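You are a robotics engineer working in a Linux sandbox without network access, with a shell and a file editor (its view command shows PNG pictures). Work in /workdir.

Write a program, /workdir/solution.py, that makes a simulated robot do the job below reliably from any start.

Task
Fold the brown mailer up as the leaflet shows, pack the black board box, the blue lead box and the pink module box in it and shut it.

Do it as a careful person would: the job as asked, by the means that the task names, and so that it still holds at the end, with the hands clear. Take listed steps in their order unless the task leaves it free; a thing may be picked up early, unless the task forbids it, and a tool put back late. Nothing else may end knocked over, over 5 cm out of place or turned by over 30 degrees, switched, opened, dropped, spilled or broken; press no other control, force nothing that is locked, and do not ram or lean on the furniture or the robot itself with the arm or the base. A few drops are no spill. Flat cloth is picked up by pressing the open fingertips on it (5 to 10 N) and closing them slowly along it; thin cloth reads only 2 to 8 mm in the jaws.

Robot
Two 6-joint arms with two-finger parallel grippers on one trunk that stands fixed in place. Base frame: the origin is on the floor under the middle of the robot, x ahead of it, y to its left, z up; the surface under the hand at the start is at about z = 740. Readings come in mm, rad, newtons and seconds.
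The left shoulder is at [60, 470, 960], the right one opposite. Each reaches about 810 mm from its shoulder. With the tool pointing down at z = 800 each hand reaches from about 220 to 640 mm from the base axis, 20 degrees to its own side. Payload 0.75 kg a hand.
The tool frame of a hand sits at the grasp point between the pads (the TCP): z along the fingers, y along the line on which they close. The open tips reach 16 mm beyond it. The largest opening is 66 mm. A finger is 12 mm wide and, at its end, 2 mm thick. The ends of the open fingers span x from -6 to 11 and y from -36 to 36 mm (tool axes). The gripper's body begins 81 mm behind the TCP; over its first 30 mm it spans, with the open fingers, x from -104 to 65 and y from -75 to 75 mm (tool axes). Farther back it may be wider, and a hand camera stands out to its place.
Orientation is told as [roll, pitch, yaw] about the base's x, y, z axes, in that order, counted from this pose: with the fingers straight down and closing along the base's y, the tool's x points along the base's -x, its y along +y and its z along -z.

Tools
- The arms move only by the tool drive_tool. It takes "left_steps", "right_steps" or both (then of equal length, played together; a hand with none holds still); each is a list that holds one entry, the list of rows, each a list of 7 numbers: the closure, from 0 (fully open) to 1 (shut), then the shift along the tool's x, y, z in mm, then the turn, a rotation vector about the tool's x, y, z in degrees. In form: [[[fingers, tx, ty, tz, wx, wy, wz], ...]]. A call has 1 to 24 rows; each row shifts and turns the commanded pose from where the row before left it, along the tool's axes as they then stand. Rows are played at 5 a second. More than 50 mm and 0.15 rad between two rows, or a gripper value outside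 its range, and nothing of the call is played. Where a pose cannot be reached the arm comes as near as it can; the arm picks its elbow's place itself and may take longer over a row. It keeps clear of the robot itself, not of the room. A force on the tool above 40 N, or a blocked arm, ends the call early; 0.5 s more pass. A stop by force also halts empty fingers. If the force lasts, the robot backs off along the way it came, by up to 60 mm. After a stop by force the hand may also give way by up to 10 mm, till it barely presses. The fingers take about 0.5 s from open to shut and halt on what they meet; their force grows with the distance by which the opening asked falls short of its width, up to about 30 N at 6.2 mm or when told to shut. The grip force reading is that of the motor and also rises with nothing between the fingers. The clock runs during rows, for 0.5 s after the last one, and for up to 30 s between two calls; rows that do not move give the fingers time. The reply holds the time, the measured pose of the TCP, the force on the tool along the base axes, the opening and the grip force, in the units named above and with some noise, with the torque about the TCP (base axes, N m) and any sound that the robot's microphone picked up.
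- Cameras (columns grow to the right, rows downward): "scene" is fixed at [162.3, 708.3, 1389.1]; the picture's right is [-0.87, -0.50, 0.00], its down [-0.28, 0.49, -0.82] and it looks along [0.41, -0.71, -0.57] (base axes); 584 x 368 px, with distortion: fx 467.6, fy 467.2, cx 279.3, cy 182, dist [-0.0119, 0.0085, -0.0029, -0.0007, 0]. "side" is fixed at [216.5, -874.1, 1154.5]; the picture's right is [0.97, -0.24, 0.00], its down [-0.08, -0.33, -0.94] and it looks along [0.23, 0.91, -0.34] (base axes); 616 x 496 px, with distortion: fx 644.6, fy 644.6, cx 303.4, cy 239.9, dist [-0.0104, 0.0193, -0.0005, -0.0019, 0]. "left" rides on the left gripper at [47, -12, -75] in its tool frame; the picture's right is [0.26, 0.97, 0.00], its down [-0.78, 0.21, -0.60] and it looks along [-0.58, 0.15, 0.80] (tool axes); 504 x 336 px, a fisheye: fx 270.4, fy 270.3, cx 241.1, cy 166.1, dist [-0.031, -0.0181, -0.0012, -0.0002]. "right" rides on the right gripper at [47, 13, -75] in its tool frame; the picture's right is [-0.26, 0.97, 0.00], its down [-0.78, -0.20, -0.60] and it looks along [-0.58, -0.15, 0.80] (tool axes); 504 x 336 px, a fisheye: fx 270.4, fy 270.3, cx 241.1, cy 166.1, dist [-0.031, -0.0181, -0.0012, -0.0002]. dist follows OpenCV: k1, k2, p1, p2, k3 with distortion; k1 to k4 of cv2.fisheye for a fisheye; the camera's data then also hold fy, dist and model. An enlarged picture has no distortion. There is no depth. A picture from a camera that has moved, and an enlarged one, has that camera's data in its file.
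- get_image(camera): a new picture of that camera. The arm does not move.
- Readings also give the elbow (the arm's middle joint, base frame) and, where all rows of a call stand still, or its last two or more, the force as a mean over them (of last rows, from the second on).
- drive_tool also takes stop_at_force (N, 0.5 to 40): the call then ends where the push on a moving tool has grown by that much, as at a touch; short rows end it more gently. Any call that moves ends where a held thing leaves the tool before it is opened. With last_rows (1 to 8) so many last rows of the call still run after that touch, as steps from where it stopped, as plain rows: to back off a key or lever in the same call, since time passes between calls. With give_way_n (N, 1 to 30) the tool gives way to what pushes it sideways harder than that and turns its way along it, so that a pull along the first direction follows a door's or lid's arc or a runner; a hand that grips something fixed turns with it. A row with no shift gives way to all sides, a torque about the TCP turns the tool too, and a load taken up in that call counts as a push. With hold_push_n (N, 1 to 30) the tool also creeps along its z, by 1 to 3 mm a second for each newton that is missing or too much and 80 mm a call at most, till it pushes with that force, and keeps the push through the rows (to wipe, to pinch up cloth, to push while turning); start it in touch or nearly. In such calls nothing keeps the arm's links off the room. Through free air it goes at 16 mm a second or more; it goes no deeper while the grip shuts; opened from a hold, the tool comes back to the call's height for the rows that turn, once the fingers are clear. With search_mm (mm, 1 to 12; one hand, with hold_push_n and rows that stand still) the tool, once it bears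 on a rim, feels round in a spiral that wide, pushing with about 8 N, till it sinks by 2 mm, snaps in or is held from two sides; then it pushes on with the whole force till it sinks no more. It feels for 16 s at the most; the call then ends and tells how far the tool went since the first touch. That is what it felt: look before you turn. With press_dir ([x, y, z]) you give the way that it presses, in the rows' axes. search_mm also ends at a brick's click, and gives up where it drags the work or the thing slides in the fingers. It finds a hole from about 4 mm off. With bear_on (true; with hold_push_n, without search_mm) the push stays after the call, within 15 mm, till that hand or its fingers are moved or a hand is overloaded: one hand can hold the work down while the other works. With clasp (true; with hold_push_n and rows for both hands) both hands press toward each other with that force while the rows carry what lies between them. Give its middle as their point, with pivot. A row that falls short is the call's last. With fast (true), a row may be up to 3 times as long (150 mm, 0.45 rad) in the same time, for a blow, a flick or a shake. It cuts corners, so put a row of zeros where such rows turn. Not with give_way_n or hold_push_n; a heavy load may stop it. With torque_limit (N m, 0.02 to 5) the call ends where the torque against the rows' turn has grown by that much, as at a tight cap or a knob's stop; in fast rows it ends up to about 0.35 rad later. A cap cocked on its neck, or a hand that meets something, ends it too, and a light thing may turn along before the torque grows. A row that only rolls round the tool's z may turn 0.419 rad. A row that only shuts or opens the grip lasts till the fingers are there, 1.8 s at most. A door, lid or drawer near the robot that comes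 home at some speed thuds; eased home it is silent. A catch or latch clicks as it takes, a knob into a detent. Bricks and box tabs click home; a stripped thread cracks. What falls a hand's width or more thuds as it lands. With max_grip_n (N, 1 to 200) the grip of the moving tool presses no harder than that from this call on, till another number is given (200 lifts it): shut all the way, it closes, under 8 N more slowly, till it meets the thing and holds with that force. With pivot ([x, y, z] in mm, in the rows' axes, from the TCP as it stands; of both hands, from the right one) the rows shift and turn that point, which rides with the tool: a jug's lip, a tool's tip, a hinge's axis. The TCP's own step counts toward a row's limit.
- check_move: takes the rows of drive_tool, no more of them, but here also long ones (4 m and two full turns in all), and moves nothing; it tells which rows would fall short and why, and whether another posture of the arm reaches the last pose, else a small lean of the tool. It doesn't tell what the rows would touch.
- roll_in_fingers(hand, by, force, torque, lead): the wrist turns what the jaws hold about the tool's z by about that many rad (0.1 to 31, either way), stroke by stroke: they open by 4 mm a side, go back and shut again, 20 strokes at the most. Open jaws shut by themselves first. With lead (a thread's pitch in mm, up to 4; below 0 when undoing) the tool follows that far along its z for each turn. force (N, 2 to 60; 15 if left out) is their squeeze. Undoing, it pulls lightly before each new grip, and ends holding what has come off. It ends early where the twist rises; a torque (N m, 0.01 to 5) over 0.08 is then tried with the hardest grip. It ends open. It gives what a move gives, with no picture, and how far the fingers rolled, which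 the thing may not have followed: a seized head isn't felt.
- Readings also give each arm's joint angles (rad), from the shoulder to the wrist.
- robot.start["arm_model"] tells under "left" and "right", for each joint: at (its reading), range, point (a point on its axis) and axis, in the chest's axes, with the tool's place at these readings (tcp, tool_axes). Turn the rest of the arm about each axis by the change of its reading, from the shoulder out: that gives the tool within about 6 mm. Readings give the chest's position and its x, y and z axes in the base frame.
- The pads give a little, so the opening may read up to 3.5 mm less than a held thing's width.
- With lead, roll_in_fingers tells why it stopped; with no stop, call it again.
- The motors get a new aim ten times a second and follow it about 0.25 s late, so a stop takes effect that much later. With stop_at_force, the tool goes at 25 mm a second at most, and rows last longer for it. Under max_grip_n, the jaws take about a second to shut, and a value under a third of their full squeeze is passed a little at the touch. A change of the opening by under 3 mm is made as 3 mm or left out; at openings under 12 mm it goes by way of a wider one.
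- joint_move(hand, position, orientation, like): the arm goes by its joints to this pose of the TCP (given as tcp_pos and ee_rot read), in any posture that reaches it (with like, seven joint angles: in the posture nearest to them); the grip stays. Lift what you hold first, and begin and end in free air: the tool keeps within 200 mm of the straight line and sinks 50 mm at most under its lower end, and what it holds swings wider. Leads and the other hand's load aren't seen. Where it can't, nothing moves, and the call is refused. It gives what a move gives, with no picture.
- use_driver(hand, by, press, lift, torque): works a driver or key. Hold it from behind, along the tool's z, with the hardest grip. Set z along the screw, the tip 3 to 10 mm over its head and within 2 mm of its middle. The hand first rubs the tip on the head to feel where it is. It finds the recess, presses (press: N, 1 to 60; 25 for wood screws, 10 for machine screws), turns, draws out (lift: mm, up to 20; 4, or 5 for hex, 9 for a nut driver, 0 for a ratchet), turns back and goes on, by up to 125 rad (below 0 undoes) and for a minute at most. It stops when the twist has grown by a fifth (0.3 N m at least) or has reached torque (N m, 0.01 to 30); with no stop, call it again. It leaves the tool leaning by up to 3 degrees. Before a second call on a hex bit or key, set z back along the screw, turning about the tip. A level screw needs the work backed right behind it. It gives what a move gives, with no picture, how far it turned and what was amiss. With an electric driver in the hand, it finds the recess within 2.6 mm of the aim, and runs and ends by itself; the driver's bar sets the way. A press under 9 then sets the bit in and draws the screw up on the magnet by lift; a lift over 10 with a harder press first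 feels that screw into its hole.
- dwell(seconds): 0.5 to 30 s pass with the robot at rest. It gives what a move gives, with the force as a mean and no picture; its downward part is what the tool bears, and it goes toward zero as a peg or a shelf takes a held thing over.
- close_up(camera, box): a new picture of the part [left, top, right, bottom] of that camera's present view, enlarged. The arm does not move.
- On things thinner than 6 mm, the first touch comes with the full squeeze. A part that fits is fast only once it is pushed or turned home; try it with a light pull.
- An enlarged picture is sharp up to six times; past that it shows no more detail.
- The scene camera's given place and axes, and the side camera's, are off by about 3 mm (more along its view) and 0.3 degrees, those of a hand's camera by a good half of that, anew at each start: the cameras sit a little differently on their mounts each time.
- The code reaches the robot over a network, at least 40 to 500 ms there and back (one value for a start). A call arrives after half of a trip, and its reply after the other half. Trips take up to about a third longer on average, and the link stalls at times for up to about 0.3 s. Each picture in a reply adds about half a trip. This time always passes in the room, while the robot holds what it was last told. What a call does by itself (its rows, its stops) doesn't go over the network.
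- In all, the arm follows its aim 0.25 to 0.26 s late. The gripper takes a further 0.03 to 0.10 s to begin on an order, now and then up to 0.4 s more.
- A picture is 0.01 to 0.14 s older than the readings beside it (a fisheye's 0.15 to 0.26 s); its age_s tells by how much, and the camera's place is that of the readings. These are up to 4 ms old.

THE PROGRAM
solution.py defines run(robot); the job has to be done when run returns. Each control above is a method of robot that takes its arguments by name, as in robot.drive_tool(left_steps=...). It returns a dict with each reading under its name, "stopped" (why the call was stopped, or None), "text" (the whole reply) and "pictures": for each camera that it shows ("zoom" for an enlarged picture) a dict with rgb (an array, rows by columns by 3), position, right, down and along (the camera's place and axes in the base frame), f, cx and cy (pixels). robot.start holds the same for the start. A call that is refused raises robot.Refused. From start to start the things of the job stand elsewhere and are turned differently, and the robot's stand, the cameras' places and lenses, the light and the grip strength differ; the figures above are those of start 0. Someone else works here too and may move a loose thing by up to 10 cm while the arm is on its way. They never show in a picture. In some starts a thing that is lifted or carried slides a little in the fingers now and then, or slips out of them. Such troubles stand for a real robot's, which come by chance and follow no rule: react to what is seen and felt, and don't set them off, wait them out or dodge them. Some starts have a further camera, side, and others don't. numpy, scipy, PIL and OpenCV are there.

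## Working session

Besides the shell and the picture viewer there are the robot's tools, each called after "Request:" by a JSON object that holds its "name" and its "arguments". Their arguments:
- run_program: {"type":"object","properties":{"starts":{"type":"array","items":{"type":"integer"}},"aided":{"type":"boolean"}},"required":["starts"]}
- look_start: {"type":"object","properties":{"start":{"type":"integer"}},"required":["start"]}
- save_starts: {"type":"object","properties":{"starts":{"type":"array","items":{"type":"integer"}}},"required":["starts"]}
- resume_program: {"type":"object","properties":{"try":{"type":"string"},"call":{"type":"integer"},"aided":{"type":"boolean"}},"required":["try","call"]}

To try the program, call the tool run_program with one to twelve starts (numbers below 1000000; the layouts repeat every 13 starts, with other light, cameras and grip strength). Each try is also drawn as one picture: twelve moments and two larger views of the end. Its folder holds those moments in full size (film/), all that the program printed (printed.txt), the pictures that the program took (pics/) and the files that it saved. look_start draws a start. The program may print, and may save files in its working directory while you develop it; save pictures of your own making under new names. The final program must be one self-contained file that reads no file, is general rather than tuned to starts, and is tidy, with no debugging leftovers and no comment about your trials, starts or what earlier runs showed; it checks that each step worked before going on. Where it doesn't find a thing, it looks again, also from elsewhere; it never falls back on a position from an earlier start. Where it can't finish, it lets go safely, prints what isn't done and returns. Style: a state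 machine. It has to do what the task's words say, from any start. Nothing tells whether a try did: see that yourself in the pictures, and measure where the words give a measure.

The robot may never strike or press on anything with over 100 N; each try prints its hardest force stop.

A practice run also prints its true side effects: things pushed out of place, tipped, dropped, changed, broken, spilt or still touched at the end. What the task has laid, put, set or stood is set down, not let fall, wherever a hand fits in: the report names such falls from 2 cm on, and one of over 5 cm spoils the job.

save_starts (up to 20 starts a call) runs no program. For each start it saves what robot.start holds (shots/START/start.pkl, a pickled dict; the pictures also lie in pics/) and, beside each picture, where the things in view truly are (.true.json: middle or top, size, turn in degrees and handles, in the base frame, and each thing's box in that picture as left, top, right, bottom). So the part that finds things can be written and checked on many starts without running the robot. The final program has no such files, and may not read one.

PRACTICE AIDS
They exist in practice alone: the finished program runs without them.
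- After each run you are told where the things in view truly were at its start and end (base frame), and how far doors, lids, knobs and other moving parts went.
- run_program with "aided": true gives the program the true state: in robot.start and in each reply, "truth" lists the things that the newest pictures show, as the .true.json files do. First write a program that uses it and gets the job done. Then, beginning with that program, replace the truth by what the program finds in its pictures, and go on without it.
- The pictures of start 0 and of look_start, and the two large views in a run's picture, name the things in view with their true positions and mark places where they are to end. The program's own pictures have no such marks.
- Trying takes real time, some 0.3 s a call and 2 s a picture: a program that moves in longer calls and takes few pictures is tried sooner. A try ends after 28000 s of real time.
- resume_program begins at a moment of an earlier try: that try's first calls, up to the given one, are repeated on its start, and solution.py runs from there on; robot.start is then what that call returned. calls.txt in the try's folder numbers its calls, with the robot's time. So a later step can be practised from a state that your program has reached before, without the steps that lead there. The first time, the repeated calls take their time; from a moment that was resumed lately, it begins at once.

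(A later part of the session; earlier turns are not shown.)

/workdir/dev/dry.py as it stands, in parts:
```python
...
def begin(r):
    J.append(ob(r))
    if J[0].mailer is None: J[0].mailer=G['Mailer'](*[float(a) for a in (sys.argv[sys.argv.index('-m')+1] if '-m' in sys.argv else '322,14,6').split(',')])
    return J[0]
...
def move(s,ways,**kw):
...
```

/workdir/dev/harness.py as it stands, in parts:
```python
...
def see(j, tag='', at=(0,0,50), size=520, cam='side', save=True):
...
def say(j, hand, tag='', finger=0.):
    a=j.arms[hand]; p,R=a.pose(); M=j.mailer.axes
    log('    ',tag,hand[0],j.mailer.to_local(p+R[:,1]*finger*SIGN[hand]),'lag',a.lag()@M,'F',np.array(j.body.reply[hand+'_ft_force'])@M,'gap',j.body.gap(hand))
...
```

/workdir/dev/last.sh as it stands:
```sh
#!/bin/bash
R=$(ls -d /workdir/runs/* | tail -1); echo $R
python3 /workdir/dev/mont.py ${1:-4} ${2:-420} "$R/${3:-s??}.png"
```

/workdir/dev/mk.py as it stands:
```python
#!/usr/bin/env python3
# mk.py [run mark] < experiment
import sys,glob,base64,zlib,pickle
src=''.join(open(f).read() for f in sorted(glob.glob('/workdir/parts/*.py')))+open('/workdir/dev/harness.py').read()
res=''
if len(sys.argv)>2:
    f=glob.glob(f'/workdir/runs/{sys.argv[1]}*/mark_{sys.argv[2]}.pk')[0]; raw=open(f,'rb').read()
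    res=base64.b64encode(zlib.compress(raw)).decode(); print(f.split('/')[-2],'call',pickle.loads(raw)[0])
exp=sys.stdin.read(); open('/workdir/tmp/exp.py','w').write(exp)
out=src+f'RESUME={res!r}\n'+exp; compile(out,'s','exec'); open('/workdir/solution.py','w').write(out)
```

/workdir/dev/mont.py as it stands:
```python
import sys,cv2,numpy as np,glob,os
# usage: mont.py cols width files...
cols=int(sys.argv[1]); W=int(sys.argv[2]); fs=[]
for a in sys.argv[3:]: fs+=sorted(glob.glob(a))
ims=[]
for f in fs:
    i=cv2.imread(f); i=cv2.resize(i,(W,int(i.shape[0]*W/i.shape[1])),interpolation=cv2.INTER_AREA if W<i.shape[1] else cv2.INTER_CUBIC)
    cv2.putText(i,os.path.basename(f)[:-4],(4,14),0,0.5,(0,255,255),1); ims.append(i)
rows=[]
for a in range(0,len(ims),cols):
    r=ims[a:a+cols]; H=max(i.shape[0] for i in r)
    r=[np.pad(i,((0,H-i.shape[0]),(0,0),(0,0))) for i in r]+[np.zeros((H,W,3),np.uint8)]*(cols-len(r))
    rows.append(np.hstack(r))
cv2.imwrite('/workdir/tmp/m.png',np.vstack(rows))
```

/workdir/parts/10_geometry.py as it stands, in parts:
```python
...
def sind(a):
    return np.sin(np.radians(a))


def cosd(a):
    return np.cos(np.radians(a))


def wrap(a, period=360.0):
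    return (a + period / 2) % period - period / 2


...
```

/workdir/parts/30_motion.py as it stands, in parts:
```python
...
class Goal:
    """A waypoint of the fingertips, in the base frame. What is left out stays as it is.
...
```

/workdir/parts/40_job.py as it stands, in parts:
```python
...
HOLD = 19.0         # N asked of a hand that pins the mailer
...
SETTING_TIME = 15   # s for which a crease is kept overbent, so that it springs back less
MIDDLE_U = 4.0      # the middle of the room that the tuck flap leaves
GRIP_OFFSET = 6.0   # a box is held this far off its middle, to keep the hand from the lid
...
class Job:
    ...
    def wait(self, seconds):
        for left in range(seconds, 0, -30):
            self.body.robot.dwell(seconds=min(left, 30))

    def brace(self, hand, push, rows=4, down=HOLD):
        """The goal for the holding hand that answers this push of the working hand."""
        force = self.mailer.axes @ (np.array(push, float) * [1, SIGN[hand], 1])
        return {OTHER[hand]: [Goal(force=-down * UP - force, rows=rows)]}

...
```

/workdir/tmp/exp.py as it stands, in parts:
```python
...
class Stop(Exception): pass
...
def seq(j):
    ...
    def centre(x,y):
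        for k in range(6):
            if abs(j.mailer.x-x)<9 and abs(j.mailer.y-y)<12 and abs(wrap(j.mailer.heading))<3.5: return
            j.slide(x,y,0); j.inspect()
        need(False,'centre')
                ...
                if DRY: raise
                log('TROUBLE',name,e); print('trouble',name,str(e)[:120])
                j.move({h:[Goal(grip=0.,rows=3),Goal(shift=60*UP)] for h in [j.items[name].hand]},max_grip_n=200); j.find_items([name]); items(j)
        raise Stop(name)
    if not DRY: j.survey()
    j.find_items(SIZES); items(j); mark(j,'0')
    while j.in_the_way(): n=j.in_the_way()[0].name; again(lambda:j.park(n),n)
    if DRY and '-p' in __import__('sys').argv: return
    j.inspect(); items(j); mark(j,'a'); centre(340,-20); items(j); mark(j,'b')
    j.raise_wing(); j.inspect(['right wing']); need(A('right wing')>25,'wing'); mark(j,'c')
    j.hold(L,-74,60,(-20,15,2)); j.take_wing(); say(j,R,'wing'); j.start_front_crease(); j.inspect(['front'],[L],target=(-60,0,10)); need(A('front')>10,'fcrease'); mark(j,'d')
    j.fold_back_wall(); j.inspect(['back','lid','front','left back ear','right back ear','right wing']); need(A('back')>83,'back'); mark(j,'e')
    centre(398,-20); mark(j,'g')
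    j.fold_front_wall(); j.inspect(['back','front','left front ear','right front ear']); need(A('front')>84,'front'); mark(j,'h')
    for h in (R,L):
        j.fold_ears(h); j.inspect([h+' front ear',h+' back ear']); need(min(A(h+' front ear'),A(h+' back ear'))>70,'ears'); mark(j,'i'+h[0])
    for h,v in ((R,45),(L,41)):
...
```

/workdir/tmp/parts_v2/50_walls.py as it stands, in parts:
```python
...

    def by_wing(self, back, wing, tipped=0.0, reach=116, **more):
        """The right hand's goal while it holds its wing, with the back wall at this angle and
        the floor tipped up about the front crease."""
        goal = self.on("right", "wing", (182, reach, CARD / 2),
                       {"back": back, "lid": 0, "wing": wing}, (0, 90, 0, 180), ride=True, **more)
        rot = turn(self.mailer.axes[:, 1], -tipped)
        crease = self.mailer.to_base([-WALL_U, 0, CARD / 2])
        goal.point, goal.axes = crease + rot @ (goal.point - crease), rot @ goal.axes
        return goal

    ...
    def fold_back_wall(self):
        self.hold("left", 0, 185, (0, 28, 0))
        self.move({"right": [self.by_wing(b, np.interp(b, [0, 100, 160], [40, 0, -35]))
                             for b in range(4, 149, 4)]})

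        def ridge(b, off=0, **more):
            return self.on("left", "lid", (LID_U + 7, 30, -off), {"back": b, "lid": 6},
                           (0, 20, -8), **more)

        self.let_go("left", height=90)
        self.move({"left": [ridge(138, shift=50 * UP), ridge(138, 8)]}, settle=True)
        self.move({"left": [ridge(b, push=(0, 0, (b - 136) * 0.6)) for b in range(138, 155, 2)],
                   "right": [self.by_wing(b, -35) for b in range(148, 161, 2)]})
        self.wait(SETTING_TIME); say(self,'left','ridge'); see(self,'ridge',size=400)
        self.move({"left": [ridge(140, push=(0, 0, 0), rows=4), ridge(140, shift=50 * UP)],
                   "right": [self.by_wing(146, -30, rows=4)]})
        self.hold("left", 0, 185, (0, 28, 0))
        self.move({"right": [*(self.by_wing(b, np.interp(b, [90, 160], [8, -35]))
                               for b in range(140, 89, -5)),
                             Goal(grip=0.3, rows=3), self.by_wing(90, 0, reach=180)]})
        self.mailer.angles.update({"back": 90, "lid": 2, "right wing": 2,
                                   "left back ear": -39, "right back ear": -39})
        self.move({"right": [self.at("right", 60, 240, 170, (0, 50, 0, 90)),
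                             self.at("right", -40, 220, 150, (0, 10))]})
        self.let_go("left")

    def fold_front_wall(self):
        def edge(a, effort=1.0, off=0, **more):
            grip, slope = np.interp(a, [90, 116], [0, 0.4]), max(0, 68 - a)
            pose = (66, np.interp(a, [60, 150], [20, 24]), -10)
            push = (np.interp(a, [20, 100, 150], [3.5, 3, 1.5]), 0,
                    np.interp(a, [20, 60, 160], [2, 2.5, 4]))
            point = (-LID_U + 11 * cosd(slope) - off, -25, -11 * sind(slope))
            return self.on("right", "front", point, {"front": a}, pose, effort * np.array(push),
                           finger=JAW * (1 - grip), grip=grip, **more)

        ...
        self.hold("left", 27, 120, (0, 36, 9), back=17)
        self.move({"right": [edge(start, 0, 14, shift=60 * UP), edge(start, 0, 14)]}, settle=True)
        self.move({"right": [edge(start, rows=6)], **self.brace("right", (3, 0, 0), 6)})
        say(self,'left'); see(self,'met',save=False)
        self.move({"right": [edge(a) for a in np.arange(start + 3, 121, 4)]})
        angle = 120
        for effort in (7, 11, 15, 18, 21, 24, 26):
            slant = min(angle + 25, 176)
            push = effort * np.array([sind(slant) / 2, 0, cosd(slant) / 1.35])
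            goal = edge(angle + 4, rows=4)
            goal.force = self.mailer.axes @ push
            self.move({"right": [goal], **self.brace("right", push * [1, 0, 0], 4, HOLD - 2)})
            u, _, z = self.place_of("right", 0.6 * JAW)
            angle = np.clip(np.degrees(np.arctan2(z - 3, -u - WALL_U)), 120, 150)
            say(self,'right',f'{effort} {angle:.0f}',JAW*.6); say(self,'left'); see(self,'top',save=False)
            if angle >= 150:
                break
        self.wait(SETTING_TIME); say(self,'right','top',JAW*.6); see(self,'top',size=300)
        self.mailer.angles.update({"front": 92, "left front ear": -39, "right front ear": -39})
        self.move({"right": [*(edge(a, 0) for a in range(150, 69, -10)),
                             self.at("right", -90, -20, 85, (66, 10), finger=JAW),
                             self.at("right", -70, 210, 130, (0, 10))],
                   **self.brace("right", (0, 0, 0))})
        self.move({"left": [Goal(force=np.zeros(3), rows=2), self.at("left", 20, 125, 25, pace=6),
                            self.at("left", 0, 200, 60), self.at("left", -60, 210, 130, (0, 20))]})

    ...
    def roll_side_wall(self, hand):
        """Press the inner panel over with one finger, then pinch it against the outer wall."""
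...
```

View /workdir/tmp/m.png

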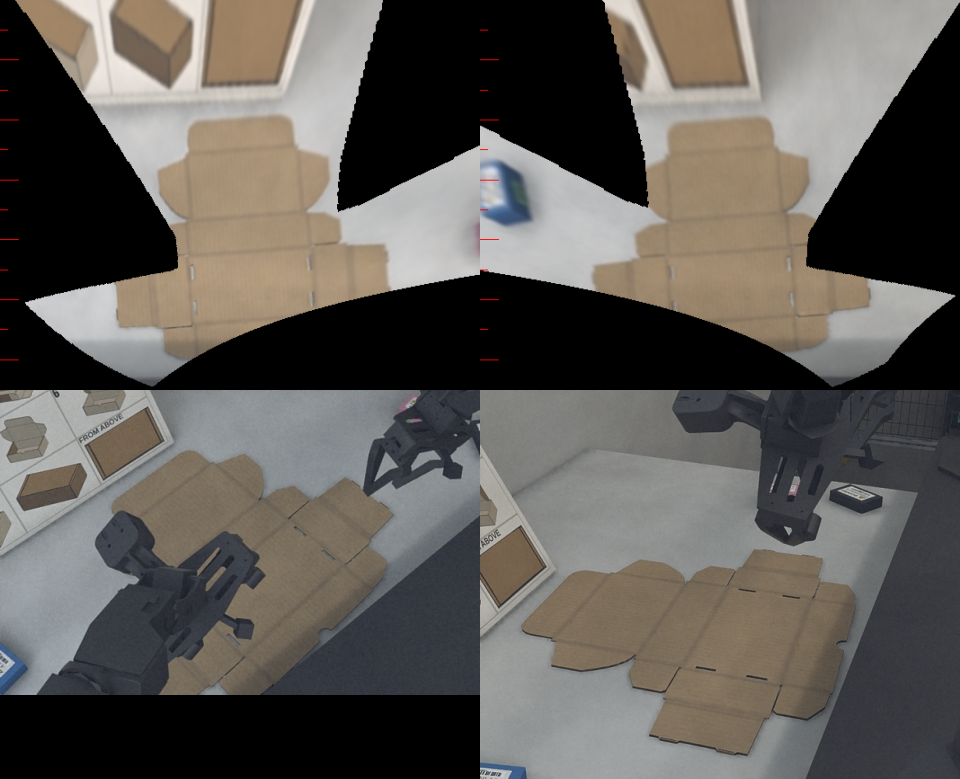

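```bash
cd /workdir; cp tmp/e.py tmp/full.py; python3 - <<'E'
import sys; sys.path.insert(0,'dev'); from ed import *
rep('parts/50_walls.py',('''            push = (np.interp(a, [20, 100, 150], [3.5, 3, 1.5]), 0,
''','''            aside = np.interp(a, [50, 110], [0, 1])
            push = (np.interp(a, [20, 100, 150], [3.5, 3, 1.5]), -2.5 * aside,
'''),('- off, -25, -11 * sind(slope))','- off, -25 - 8 * aside, -11 * sind(slope))'),
('np.array([sind(slant) / 2, 0, cosd(slant) / 1.35])','np.array([sind(slant) / 2, 0.2, cosd(slant) / 1.35])'),
('self.brace("right", push * [1, 0, 0], 4, HOLD - 2)','self.brace("right", push * [1, -1, 0], 4, HOLD - 2)'),
('self.wait(SETTING_TIME); say(self,\'right\',\'top\'','self.wait(45); say(self,\'right\',\'top\''))
E
python3 dev/mk.py 053_start0 g <<'E'
def run(robot):
    j=begin(robot); j.fold_front_wall(); see(j,'after',save=False); j.wait(30); see(j,'30',save=False); j.wait(60); see(j,'90',save=False)
E
python3 dev/dry.py -b | cut -c1-150
```

```text
053_start0 call 250
run:2>fold_front_wall:1129 jump 19
dry ok
```

Request:
{"name": "resume_program", "arguments": {"try": "053_start0", "call": 250, "aided": true}}

```text
start 0: the program ran to its end; ended at 598 s after 35 calls; force stops 0; side effects: none; picture: runs/054_start0/film.png
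truly, at the start (base frame, mm): brown mailer middle [376.0, -58.0, 741.0], turned -78.0 degrees; black board box middle [497.0, -342.0, 749.0], turned -174.0 degrees; brown mailer inside top [380.0, -57.0, 743.0], turned -78.0 degrees; blue lead box middle [441.0, 276.0, 750.0], turned 47.0 degrees; pink module box middle [647.0, -234.0, 757.0], turned -85.0 degrees; brown mailer right front ear middle [320.0, -198.0, 741.0], turned to -0.0 degrees (shut 90.0, open 0.0); brown mailer right wall top middle [410.0, -219.0, 741.0], turned to 0.0 degrees (shut 90.0, open 0.0); brown mailer right outer wall middle [404.0, -188.0, 741.0], turned to -0.0 degrees (shut 90.0, open 0.0); brown mailer right inner wall middle [417.0, -251.0, 741.0], turned to 0.0 degrees (shut 90.0, open 0.0); brown mailer right back ear middle [484.0, -163.0, 741.0], turned to 0.0 degrees (shut 90.0, open 0.0); brown mailer left wall top middle [342.0, 103.0, 741.0], turned to 0.0 degrees (shut 90.0, open 0.0); brown mailer left inner wall middle [335.0, 134.0, 741.0], turned to 0.0 degrees (shut 90.0, open 0.0); brown mailer left outer wall middle [349.0, 71.0, 741.0], turned to -0.0 degrees (shut 90.0, open 0.0); brown mailer front wall middle [293.0, -76.0, 741.0], turned to 0.0 degrees (shut 90.0, open 0.0); brown mailer left front ear middle [268.0, 46.0, 741.0], turned to -0.0 degrees (shut 90.0, open 0.0); brown mailer left back ear middle [432.0, 81.0, 741.0], turned to 0.0 degrees (shut 90.0, open 0.0)
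truly, at the end (base frame, mm): brown mailer middle [401.0, -19.0, 741.0], turned -87.0 degrees; black board box middle [503.0, -419.0, 749.0], turned 157.0 degrees; brown mailer inside top [405.0, -19.0, 743.0], turned -87.0 degrees; blue lead box middle [385.0, 345.0, 750.0], turned -171.0 degrees; pink module box middle [387.0, -419.0, 757.0], turned 8.0 degrees; brown mailer right front ear middle [336.0, -141.0, 771.0], turned to -41.6 degrees (shut 90.0, open 0.0); brown mailer left front ear middle [326.0, 96.0, 771.0], turned to -41.6 degrees (shut 90.0, open 0.0); brown mailer left lid wing middle [454.0, 97.0, 855.0], turned to 0.2 degrees (shut 90.0, open 0.0); brown mailer left inner wall middle [392.0, 177.0, 742.0], turned to 0.1 degrees (shut 90.0, open 0.0); brown mailer right inner wall middle [410.0, -216.0, 742.0], turned to 0.1 degrees (shut 90.0, open 0.0); brown mailer right wall top middle [408.0, -184.0, 742.0], turned to -0.1 degrees (shut 90.0, open 0.0); brown mailer right lid wing middle [462.0, -130.0, 855.0], turned to 4.6 degrees (shut 90.0, open 0.0); brown mailer left wall top middle [394.0, 145.0, 742.0], turned to 0.4 degrees (shut 90.0, open 0.0); brown mailer right outer wall middle [407.0, -152.0, 742.0], turned to 0.0 degrees (shut 90.0, open 0.0); brown mailer left outer wall middle [395.0, 113.0, 742.0], turned to 0.0 degrees (shut 90.0, open 0.0); brown mailer left back ear middle [468.0, 103.0, 769.0], turned to -38.6 degrees (shut 90.0, open 0.0)
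truly, parts that move: brown mailer right front ear turns from 90 (shut) to 0 (open) degrees: -0 at the start, -73 to 0.1 on the way, -41.6 at the end; brown mailer right wall top turns from 90 (shut) to 0 (open) degrees: 0 at the start, -0.2 to 0 on the way, -0.1 at the end; brown mailer right outer wall turns from 90 (shut) to 0 (open) degrees: -0 at the start, -0 to 0.5 on the way, 0 at the end; brown mailer right inner wall turns from 90 (shut) to 0 (open) degrees: 0 at the start, 0 to 0.2 on the way, 0.1 at the end; brown mailer right back ear turns from 90 (shut) to 0 (open) degrees: 0 at the start, -69.8 to 0.1 on the way, -38.7 at the end; brown mailer left wall top turns from 90 (shut) to 0 (open) degrees: 0 at the start, -0.7 to 0.4 on the way, 0.4 at the end; brown mailer left inner wall turns from 90 (shut) to 0 (open) degrees: 0 at the start, 0 to 0.8 on the way, 0.1 at the end; brown mailer left outer wall turns from 90 (shut) to 0 (open) degrees: -0 at the start, -0.5 to 1.6 on the way, 0 at the end
```

```bash
cd /workdir; cat runs/054*/log.txt | grep -v "^ *l " | cut -c1-140
```

```text
  T  met (397.0, -17.0, 741.0, 1.0, 0) back=88 front=22 LBE=-39
     7 124 r [-37.4  34.9  31.5] lag [ -6.1   2.2 -10. ] F [-8.3 -2.7  3.1] gap 40.3
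  T  top (400.0, -17.0, 741.0, 2.0, 0) back=88 front=121 LBE=-39
     11 132 r [-32.8  34.9  29.8] lag [-4.   2.2 -9.8] F [-4.7 -1.3  4.1] gap 40.0
  T  top (400.0, -17.0, 741.0, 2.0, 0) back=88 front=129 LBE=-39
     15 139 r [-29.4  34.5  26.4] lag [-5.4  1.8 -9.2] F [-6.1 -3.6  8.3] gap 39.9
  T  top (400.0, -17.0, 741.0, 2.0, 0) back=88 front=137 LBE=-39
     18 144 r [-27.2  35.4  24.4] lag [-7.3  2.7 -6.8] F [-7.4 -9.2 17.5] gap 40.0
  T  top (400.0, -17.0, 741.0, 2.0, 0) back=88 front=142 LBE=-39 LFE=-9 RFE=-9
     21 148 r [-25.9  34.7  21.9] lag [-8.3  1.9 -6.2] F [-5.8 -8.6 20.6] gap 40.0
  T  top (400.0, -17.0, 741.0, 2.0, 0) back=88 front=145 LBE=-39 LFE=-18 RFE=-18
     24 150 r [-24.7  35.   21.1] lag [-8.9  2.  -4. ] F [ -6.2 -11.4  22.7] gap 39.5
  T  top (400.0, -17.0, 741.0, 2.0, 0) back=88 front=148 LBE=-39 LFE=-26 RFE=-26
     top r [-24.7  35.   21.1] lag [-8.9  2.  -4. ] F [ -6.2 -11.4  22.7] gap 39.5
  T 0 top (400.0, -18.0, 741.0, 2.0, 0) back=88 front=161 LBE=-39 LFE=-73 RFE=-73
  T  after (401.0, -19.0, 741.0, 3.0, 0) back=88 front=96 LBE=-39 LFE=-42 RFE=-42 RW=5
  T  30 (401.0, -19.0, 741.0, 3.0, 0) back=88 front=96 LBE=-39 LFE=-42 RFE=-42 RW=5
  T  90 (401.0, -19.0, 741.0, 3.0, 0) back=88 front=96 LBE=-39 LFE=-42 RFE=-42 RW=5
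```

```bash
cd /workdir; python3 - <<'E'
import sys; sys.path.insert(0,'dev'); from ed import *
rep('parts/50_walls.py',('sind(slant) / 2, 0.2, cosd','sind(slant) / 2, 0.12, cosd'),('self.wait(45)','self.wait(WALL_TIME)'),("self.wait(SETTING_TIME); say(self,'left','ridge')","self.wait(WALL_TIME); say(self,'left','ridge')"))
rep('parts/40_job.py',('MIDDLE_U =','WALL_TIME = 45      # the same for the front and the back wall\nMIDDLE_U ='))
E
python3 dev/mk.py 053_start7 lr <<'E'
def run(robot):
    j=begin(robot); om=j.move; k=[0]
    def mv(w,**o):
        om(w,**o); k[0]+=1; say(j,'right',k[0]); see(j,k[0],at=(0,-100,40),size=230,cam='side')
        if k[0]==6: raise KeyError
    j.move=mv
    try: j.roll_side_wall('right')
    except KeyError: pass
E
```

```text
053_start7 call 352
```

Request:
{"name": "resume_program", "arguments": {"try": "053_start7", "call": 352, "aided": true}}

```text
start 7: the program ran to its end; ended at 728 s after 20 calls; force stops 0; side effects: sample mailer is still touched; sample mailer right side is still touched; sample mailer right inner is still touched; picture: runs/055_start7/film.png
truly, at the start (base frame, mm): brown mailer middle [344.0, -89.0, 741.0], turned -66.0 degrees; black board box middle [668.0, -170.0, 749.0], turned -155.0 degrees; brown mailer inside top [347.0, -87.0, 743.0], turned -66.0 degrees; blue lead box middle [407.0, 272.0, 750.0], turned -6.0 degrees; pink module box middle [327.0, -406.0, 757.0], turned 159.0 degrees; brown mailer right inner wall middle [424.0, -268.0, 741.0], turned to 0.0 degrees (shut 90.0, open 0.0); brown mailer right wall top middle [411.0, -239.0, 741.0], turned to 0.0 degrees (shut 90.0, open 0.0); brown mailer right outer wall middle [398.0, -210.0, 741.0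], turned to -0.0 degrees (shut 90.0, open 0.0); brown mailer left back ear middle [370.0, 60.0, 741.0], turned to 0.0 degrees (shut 90.0, open 0.0); brown mailer left wall top middle [276.0, 62.0, 741.0], turned to 0.0 degrees (shut 90.0, open 0.0); brown mailer left outer wall middle [290.0, 32.0, 741.0], turned to -0.0 degrees (shut 90.0, open 0.0); brown mailer left inner wall middle [263.0, 91.0, 741.0], turned to 0.0 degrees (shut 90.0, open 0.0); brown mailer right back ear middle [471.0, -168.0, 741.0], turned to 0.0 degrees (shut 90.0, open 0.0); brown mailer right front ear middle [318.0, -237.0, 741.0], turned to -0.0 degrees (shut 90.0, open 0.0); brown mailer left lid wing middle [453.0, 84.0, 741.0], turned to 0.0 degrees (shut 90.0, open 0.0); brown mailer left front ear middle [216.0, -9.0, 741.0], turned to -0.0 degrees (shut 90.0, open 0.0)
truly, at the end (base frame, mm): brown mailer middle [394.0, -12.0, 741.0], turned -90.0 degrees; black board box middle [550.0, -414.0, 749.0], turned 156.0 degrees; brown mailer inside top [398.0, -12.0, 743.0], turned -90.0 degrees; blue lead box middle [435.0, 331.0, 750.0], turned 11.0 degrees; pink module box middle [327.0, -406.0, 757.0], turned 159.0 degrees; brown mailer right inner wall middle [395.0, -100.0, 777.0], turned to 98.5 degrees (shut 90.0, open 0.0); brown mailer right outer wall middle [395.0, -116.0, 771.0], turned to 88.5 degrees (shut 90.0, open 0.0); brown mailer right front ear middle [359.0, -113.0, 772.0], turned to 89.2 degrees (shut 90.0, open 0.0); brown mailer right wall top middle [395.0, -114.0, 801.0], turned to 59.0 degrees (shut 90.0, open 0.0); brown mailer right back ear middle [430.0, -112.0, 772.0], turned to 89.2 degrees (shut 90.0, open 0.0); brown mailer left front ear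 middle [358.0, 84.0, 772.0], turned to 96.9 degrees (shut 90.0, open 0.0); brown mailer left back ear middle [429.0, 90.0, 772.0], turned to 85.0 degrees (shut 90.0, open 0.0); brown mailer front wall middle [334.0, -13.0, 770.0], turned to 82.7 degrees (shut 90.0, open 0.0); brown mailer left outer wall middle [394.0, 120.0, 742.0], turned to 0.3 degrees (shut 90.0, open 0.0); brown mailer back wall middle [455.0, -12.0, 770.0], turned to 82.5 degrees (shut 90.0, open 0.0); brown mailer right lid wing middle [461.0, -125.0, 855.0], turned to 4.8 degrees (shut 90.0, open 0.0)
truly, parts that move: brown mailer right inner wall turns from 90 (shut) to 0 (open) degrees: 0 at the start, 0 to 112.2 on the way, 98.5 at the end; brown mailer right wall top turns from 90 (shut) to 0 (open) degrees: 0 at the start, -0.2 to 72.1 on the way, 59 at the end; brown mailer right outer wall turns from 90 (shut) to 0 (open) degrees: -0 at the start, -0.1 to 92 on the way, 88.5 at the end; brown mailer left back ear turns from 90 (shut) to 0 (open) degrees: 0 at the start, -67.7 to 142.9 on the way, 85 at the end; brown mailer left wall top turns from 90 (shut) to 0 (open) degrees: 0 at the start, -0.7 to 0.3 on the way, 0.2 at the end; brown mailer left outer wall turns from 90 (shut) to 0 (open) degrees: -0 at the start, -0.1 to 1.5 on the way, 0.3 at the end; brown mailer left inner wall turns from 90 (shut) to 0 (open) degrees: 0 at the start, 0 to 0.8 on the way, 0.1 at the end; brown mailer right back ear turns from 90 (shut) to 0 (open) degrees: 0 at the start, -67.7 to 153.6 on the way, 89.2 at the end
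```

```bash
cd /workdir; cat runs/055*/log.txt | grep -v "pinch\|slid" | cut -c1-150; dev/last.sh 3 400 's0[0-5]'
```

```text
     1 r [ -13.3 -188.4   86.6] lag [ 2.3 -0.4  1.4] F [-0.5 -0.5 -2.6] gap 65.9
  T 0 1 (400.0, -16.0, 741.0, 3.0, 0) back=80 front=83 LBE=85 LFE=97 lid=4 RFE=91 RI=17 RO=52 RR=26 RW=5
     2 r [-14.  -88.   47.9] lag [ 1.7 -1.5 -2.7] F [-3.4 -3.   3.6] gap 65.9
  T 1 2 (400.0, -16.0, 741.0, 3.0, 0) back=80 front=83 LBE=85 LFE=97 lid=4 RBE=94 RFE=91 RI=35 RO=91 RR=65 RW=5
     3 r [ -2.5 -86.   18.3] lag [ 5.9 -3.3 -1.2] F [-2.4 -4.5  4.1] gap 45.8
  T 2 3 (400.0, -16.0, 741.0, 3.0, 0) back=81 front=83 LBE=85 LFE=97 RBE=96 RFE=97 RI=67 RO=91 RR=72
  T  down (400.0, -16.0, 741.0, 3.0, 0) back=81 front=83 LBE=85 LFE=97 RBE=96 RFE=96 RI=67 RO=91 RR=72
   ! 365 ['stopped in row 8 (right hand): the held thing left the tool; the commanded pose is now the measured one']
     4 r [ -12.2 -100.    18.2] lag [-2.6 -0.3 -4.9] F [ 2.7  3.3 -5.7] gap 8.2
  T 3 4 (395.0, -13.0, 742.0, 1.0, 0) back=82 front=83 LBE=85 LFE=97 lid=4 RBE=90 RFE=90 RI=112 RO=90 RR=68 RW=5
     5 r [-13.7 -99.6   6.8] lag [-4.1  0.1 -3.2] F [2.3 1.3 7.2] gap 9.1
  T 4 5 (394.0, -12.0, 741.0, 0.0, 0) back=82 front=83 LBE=85 LFE=97 RBE=90 RFE=90 RI=112 RO=90 RR=68
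     6 r [-13.  -92.2  21. ] lag [-3.9  0.4 -2.2] F [-0.8  0.6 -3.1] gap 26.6
  T 5 6 (394.0, -12.0, 741.0, 0.0, 0) back=82 front=83 LBE=85 LFE=97 RBE=89 RFE=89 RI=98 RO=88 RR=59 RW=5
/workdir/runs/055_start7
```

View /workdir/tmp/m.png

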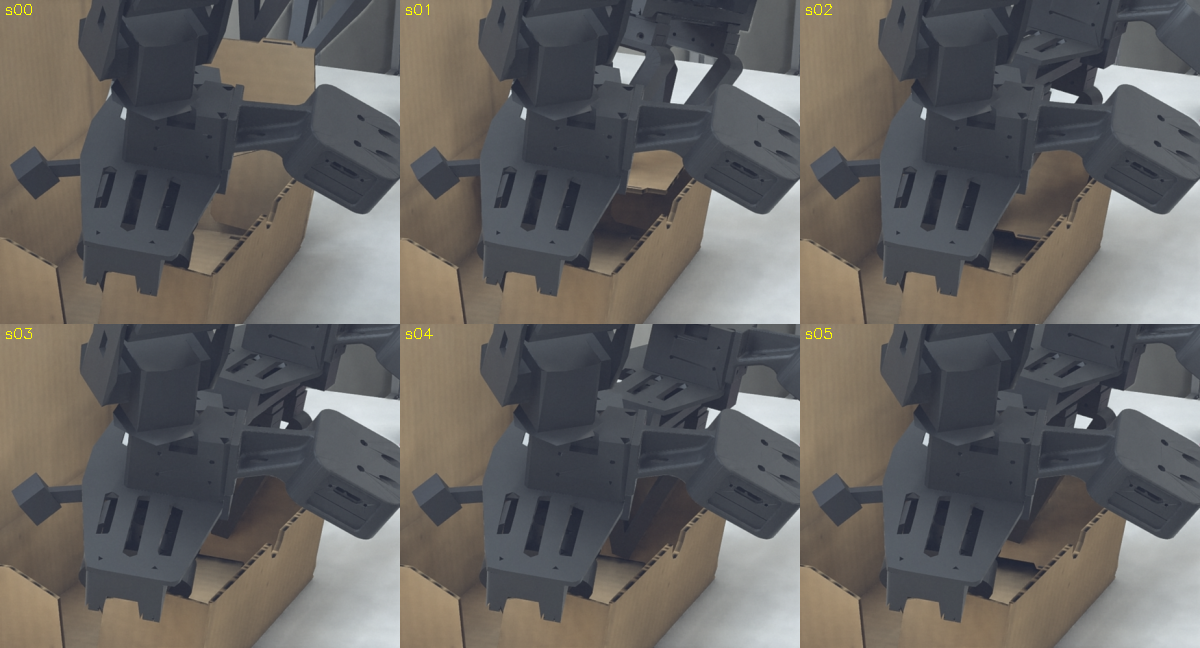

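```bash
cd /workdir; python3 dev/mk.py 053_start7 d <<'E'
def run(robot):
    j=begin(robot); j.fold_back_wall(); see(j,'after',save=False);see(j,'after',save=False,cam='scene')
E
```

```text
053_start7 call 177
```

Request:
{"name": "resume_program", "arguments": {"try": "053_start7", "call": 177, "aided": true}}

```text
start 7: the program ran to its end; ended at 351 s after 24 calls; force stops 0; side effects: none; picture: runs/056_start7/film.png
truly, at the start (base frame, mm): brown mailer middle [344.0, -89.0, 741.0], turned -66.0 degrees; black board box middle [668.0, -170.0, 749.0], turned -155.0 degrees; brown mailer inside top [347.0, -87.0, 743.0], turned -66.0 degrees; blue lead box middle [407.0, 272.0, 750.0], turned -6.0 degrees; pink module box middle [327.0, -406.0, 757.0], turned 159.0 degrees; brown mailer right inner wall middle [424.0, -268.0, 741.0], turned to 0.0 degrees (shut 90.0, open 0.0); brown mailer right wall top middle [411.0, -239.0, 741.0], turned to 0.0 degrees (shut 90.0, open 0.0); brown mailer right outer wall middle [398.0, -210.0, 741.0], turned to -0.0 degrees (shut 90.0, open 0.0); brown mailer left back ear middle [370.0, 60.0, 741.0], turned to 0.0 degrees (shut 90.0, open 0.0); brown mailer left wall top middle [276.0, 62.0, 741.0], turned to 0.0 degrees (shut 90.0, open 0.0); brown mailer left outer wall middle [290.0, 32.0, 741.0], turned to -0.0 degrees (shut 90.0, open 0.0); brown mailer left inner wall middle [263.0, 91.0, 741.0], turned to 0.0 degrees (shut 90.0, open 0.0); brown mailer right back ear middle [471.0, -168.0, 741.0], turned to 0.0 degrees (shut 90.0, open 0.0); brown mailer right front ear middle [318.0, -237.0, 741.0], turned to -0.0 degrees (shut 90.0, open 0.0); brown mailer left lid wing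 middle [453.0, 84.0, 741.0], turned to 0.0 degrees (shut 90.0, open 0.0); brown mailer left front ear middle [216.0, -9.0, 741.0], turned to -0.0 degrees (shut 90.0, open 0.0)
truly, at the end (base frame, mm): brown mailer middle [333.0, -20.0, 742.0], turned -91.0 degrees; black board box middle [550.0, -414.0, 749.0], turned 156.0 degrees; brown mailer inside top [337.0, -20.0, 743.0], turned -91.0 degrees; blue lead box middle [435.0, 331.0, 750.0], turned 11.0 degrees; pink module box middle [327.0, -406.0, 757.0], turned 159.0 degrees; brown mailer left inner wall middle [336.0, 177.0, 741.0], turned to 0.3 degrees (shut 90.0, open 0.0); brown mailer left wall top middle [336.0, 145.0, 742.0], turned to -0.3 degrees (shut 90.0, open 0.0); brown mailer left lid wing middle [390.0, 92.0, 855.0], turned to 0.3 degrees (shut 90.0, open 0.0); brown mailer left outer wall middle [335.0, 112.0, 742.0], turned to 0.0 degrees (shut 90.0, open 0.0); brown mailer left back ear middle [408.0, 98.0, 769.0], turned to -40.0 degrees (shut 90.0, open 0.0); brown mailer left front ear middle [253.0, 106.0, 752.0], turned to 0.1 degrees (shut 90.0, open 0.0); brown mailer right lid wing middle [384.0, -134.0, 855.0], turned to 4.8 degrees (shut 90.0, open 0.0); brown mailer right inner wall middle [330.0, -217.0, 742.0], turned to 0.0 degrees (shut 90.0, open 0.0); brown mailer right wall top middle [330.0, -185.0, 742.0], turned to -0.0 degrees (shut 90.0, open 0.0); brown mailer right front ear middle [249.0, -144.0, 752.0], turned to 0.0 degrees (shut 90.0, open 0.0); brown mailer right outer wall middle [331.0, -153.0, 742.0], turned to 0.1 degrees (shut 90.0, open 0.0)
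truly, parts that move: brown mailer right inner wall turns from 90 (shut) to 0 (open) degrees: 0 at the start, 0 to 0 on the way, 0 at the end; brown mailer right wall top turns from 90 (shut) to 0 (open) degrees: 0 at the start, 0 to 0 on the way, -0 at the end; brown mailer right outer wall turns from 90 (shut) to 0 (open) degrees: -0 at the start, -0 to 0.4 on the way, 0.1 at the end; brown mailer left back ear turns from 90 (shut) to 0 (open) degrees: 0 at the start, -70.5 to 0.1 on the way, -40 at the end; brown mailer left wall top turns from 90 (shut) to 0 (open) degrees: 0 at the start, -0.7 to 0 on the way, -0.3 at the end; brown mailer left outer wall turns from 90 (shut) to 0 (open) degrees: -0 at the start, -0.1 to 1.6 on the way, 0 at the end; brown mailer left inner wall turns from 90 (shut) to 0 (open) degrees: 0 at the start, 0 to 0.7 on the way, 0.3 at the end; brown mailer right back ear turns from 90 (shut) to 0 (open) degrees: 0 at the start, -70.5 to 0.1 on the way, -40.1 at the end
```

```bash
cd /workdir; cat runs/056*/log.txt | cut -c1-150
```

```text
     ridge l [ 1.4 28.9 38.4] lag [ 3.1 -1.1  7.6] F [ 7.  -0.9 16.9] gap 0.0
  T 0 ridge (326.0, -19.0, 743.0, 0.0, 1) back=160 front=21 LBE=-70 RBE=-70 RW=-35
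  T  after (333.0, -20.0, 742.0, -1.0, 0) back=89 front=21 LBE=-40 lid=4 RW=5
  T  after (333.0, -20.0, 742.0, -1.0, 0) back=89 front=21 LBE=-40 lid=4 RW=5
```

```bash
cd /workdir; python3 - <<'E'
import sys; sys.path.insert(0,'dev'); from ed import *
rep('parts/50_walls.py',('def by_wing(self, back, wing, tipped=0.0,','def by_wing(self, back, wing, lid=0.0, tipped=0.0,'),('{"back": back, "lid": 0, "wing": wing}','{"back": back, "lid": lid, "wing": wing}'),
('''        self.wait(WALL_TIME); say(self,'left','ridge')''','''        self.move({"right": [self.by_wing(160, -35, lid) for lid in range(-2, -15, -3)]})
        self.wait(WALL_TIME); say(self,'left','ridge')'''),
('''np.interp(b, [90, 160], [8, -35]))
                               for b in range(140, 89, -5)),
                             Goal(grip=0.3, rows=3), self.by_wing(90, 0, reach=180)]})''','''np.interp(b, [93, 160], [-7, -35]))
                               for b in range(138, 92, -5)),
                             Goal(grip=0.3, rows=3), self.by_wing(93, -7, reach=180)]})'''),
('{"back": 90, "lid": 2, "right wing": 2,','{"back": 92, "lid": 0, "right wing": -7,'))
E
python3 dev/mk.py 053_start7 d <<'E'
def run(robot):
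    j=begin(robot); j.fold_back_wall(); see(j,'after',save=False)
E
python3 dev/dry.py -b | cut -c1-150
```

```text
053_start7 call 177
dry ok
```

Request:
{"name": "resume_program", "arguments": {"try": "053_start7", "call": 177, "aided": true}}

```text
start 7: the program ran to its end; ended at 352 s after 24 calls; force stops 0; side effects: none; picture: runs/057_start7/film.png
truly, at the start (base frame, mm): brown mailer middle [344.0, -89.0, 741.0], turned -66.0 degrees; black board box middle [668.0, -170.0, 749.0], turned -155.0 degrees; brown mailer inside top [347.0, -87.0, 743.0], turned -66.0 degrees; blue lead box middle [407.0, 272.0, 750.0], turned -6.0 degrees; pink module box middle [327.0, -406.0, 757.0], turned 159.0 degrees; brown mailer right inner wall middle [424.0, -268.0, 741.0], turned to 0.0 degrees (shut 90.0, open 0.0); brown mailer right wall top middle [411.0, -239.0, 741.0], turned to 0.0 degrees (shut 90.0, open 0.0); brown mailer right outer wall middle [398.0, -210.0, 741.0], turned to -0.0 degrees (shut 90.0, open 0.0); brown mailer left back ear middle [370.0, 60.0, 741.0], turned to 0.0 degrees (shut 90.0, open 0.0); brown mailer left wall top middle [276.0, 62.0, 741.0], turned to 0.0 degrees (shut 90.0, open 0.0); brown mailer left outer wall middle [290.0, 32.0, 741.0], turned to -0.0 degrees (shut 90.0, open 0.0); brown mailer left inner wall middle [263.0, 91.0, 741.0], turned to 0.0 degrees (shut 90.0, open 0.0); brown mailer right back ear middle [471.0, -168.0, 741.0], turned to 0.0 degrees (shut 90.0, open 0.0); brown mailer right front ear middle [318.0, -237.0, 741.0], turned to -0.0 degrees (shut 90.0, open 0.0); brown mailer left lid wing middle [453.0, 84.0, 741.0], turned to 0.0 degrees (shut 90.0, open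 0.0); brown mailer left front ear middle [216.0, -9.0, 741.0], turned to -0.0 degrees (shut 90.0, open 0.0)
truly, at the end (base frame, mm): brown mailer middle [339.0, -22.0, 742.0], turned -93.0 degrees; black board box middle [550.0, -414.0, 749.0], turned 156.0 degrees; brown mailer inside top [343.0, -23.0, 743.0], turned -93.0 degrees; blue lead box middle [435.0, 331.0, 750.0], turned 11.0 degrees; pink module box middle [327.0, -406.0, 757.0], turned 159.0 degrees; brown mailer left inner wall middle [349.0, 174.0, 741.0], turned to 0.3 degrees (shut 90.0, open 0.0); brown mailer left wall top middle [347.0, 142.0, 742.0], turned to -0.3 degrees (shut 90.0, open 0.0); brown mailer left lid wing middle [391.0, 88.0, 855.0], turned to 0.3 degrees (shut 90.0, open 0.0); brown mailer left outer wall middle [346.0, 110.0, 742.0], turned to 0.0 degrees (shut 90.0, open 0.0); brown mailer left front ear middle [263.0, 106.0, 752.0], turned to 0.1 degrees (shut 90.0, open 0.0); brown mailer left back ear middle [415.0, 93.0, 770.0], turned to -38.5 degrees (shut 90.0, open 0.0); brown mailer right lid wing middle [381.0, -138.0, 855.0], turned to -4.9 degrees (shut 90.0, open 0.0); brown mailer right inner wall middle [329.0, -219.0, 742.0], turned to 0.0 degrees (shut 90.0, open 0.0); brown mailer right wall top middle [330.0, -187.0, 742.0], turned to -0.0 degrees (shut 90.0, open 0.0); brown mailer right front ear middle [250.0, -143.0, 752.0], turned to 0.0 degrees (shut 90.0, open 0.0); brown mailer right outer wall middle [332.0, -155.0, 742.0], turned to 0.0 degrees (shut 90.0, open 0.0)
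truly, parts that move: brown mailer right inner wall turns from 90 (shut) to 0 (open) degrees: 0 at the start, 0 to 0 on the way, 0 at the end; brown mailer right wall top turns from 90 (shut) to 0 (open) degrees: 0 at the start, 0 to 0 on the way, -0 at the end; brown mailer right outer wall turns from 90 (shut) to 0 (open) degrees: -0 at the start, -0 to 0.4 on the way, 0 at the end; brown mailer left back ear turns from 90 (shut) to 0 (open) degrees: 0 at the start, -68.2 to 0.1 on the way, -38.5 at the end; brown mailer left wall top turns from 90 (shut) to 0 (open) degrees: 0 at the start, -0.7 to 0.7 on the way, -0.3 at the end; brown mailer left outer wall turns from 90 (shut) to 0 (open) degrees: -0 at the start, -1.8 to 0.8 on the way, 0 at the end; brown mailer left inner wall turns from 90 (shut) to 0 (open) degrees: 0 at the start, 0 to 1.4 on the way, 0.3 at the end; brown mailer right back ear turns from 90 (shut) to 0 (open) degrees: 0 at the start, -68.2 to 0.1 on the way, -38.6 at the end
```

```bash
cd /workdir; cat runs/057*/log.txt | cut -c1-150
```

```text
     ridge l [ 0.  28.2 39. ] lag [ 1.7 -1.8  8.2] F [ 6.6  0.7 20.2] gap 0.0
  T 0 ridge (330.0, -19.0, 742.0, -1.0, 0) back=159 front=21 LBE=-68 lid=-10 RBE=-68 RW=-37
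  T  after (339.0, -22.0, 742.0, -3.0, 0) back=94 front=21 LBE=-38 lid=3 RW=-5
```

```bash
cd /workdir; python3 - <<'E'
import sys; sys.path.insert(0,'dev'); from ed import *
rep('parts/50_walls.py',('''np.interp(b, [93, 160], [-7, -35]))
                               for b in range(138, 92, -5)),
                             Goal(grip=0.3, rows=3), self.by_wing(93, -7, reach=180)]})''','''np.interp(b, [88, 160], [-7, -35]))
                               for b in range(138, 87, -5)),
                             Goal(grip=0.3, rows=3), self.by_wing(90, -7, reach=180)]})'''),
('{"back": 92, "lid": 0, "right wing": -7,','{"back": 90, "lid": 1, "right wing": -5,'))
rep('tmp/full.py',('abs(j.mailer.x-x)<9 and abs(j.mailer.y-y)<12 and abs(wrap(j.mailer.heading))<3.5','abs(j.mailer.x-x)<9+k and abs(j.mailer.y-y)<12+k and abs(wrap(j.mailer.heading))<3.5+k/2'),('centre(340,-20)','centre(330,-20)'))
E
python3 dev/mk.py < tmp/full.py;  python3 dev/dry.py -b -m 320,-20,0 | grep "plate\|FAIL\|ok\|lim" | cut -c1-150
```

```text
true_inspect:1611>look_at_mailer:928 jump 24
true_inspect:1611>look_at_mailer:928 jump 25
true_inspect:1611>look_at_mailer:928 jump 25
seq:27>hold:869 plate 11
seq:27>hold:871 plate 11
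start_front_crease:1065>let_go:875 plate 11
true_inspect:1611>look_at_mailer:928 jump 16
true_inspect:1611>look_at_mailer:928 jump 25
true_inspect:1611>look_at_mailer:928 jump 21
true_inspect:1611>look_at_mailer:928 jump 21
true_inspect:1611>look_at_mailer:928 jump 21
true_inspect:1611>look_at_mailer:928 jump 21
true_inspect:1611>look_at_mailer:928 jump 18
true_inspect:1611>look_at_mailer:928 jump 18
true_inspect:1611>look_at_mailer:928 jump 21
true_inspect:1611>look_at_mailer:928 jump 17
true_inspect:1611>look_at_mailer:928 jump 17
true_inspect:1611>look_at_mailer:928 jump 21
true_inspect:1611>look_at_mailer:928 jump 21
true_inspect:1611>look_at_mailer:928 jump 21
true_inspect:1611>look_at_mailer:928 jump 20
true_inspect:1611>look_at_mailer:928 jump 21
true_inspect:1611>look_at_mailer:928 jump 21
true_inspect:1611>look_at_mailer:928 jump 21
true_inspect:1611>look_at_mailer:928 jump 14
true_inspect:1611>look_at_mailer:928 jump 14
true_inspect:1611>look_at_mailer:928 q5 13 jump 19
true_inspect:1611>look_at_mailer:928 jump 21
dry ok
```

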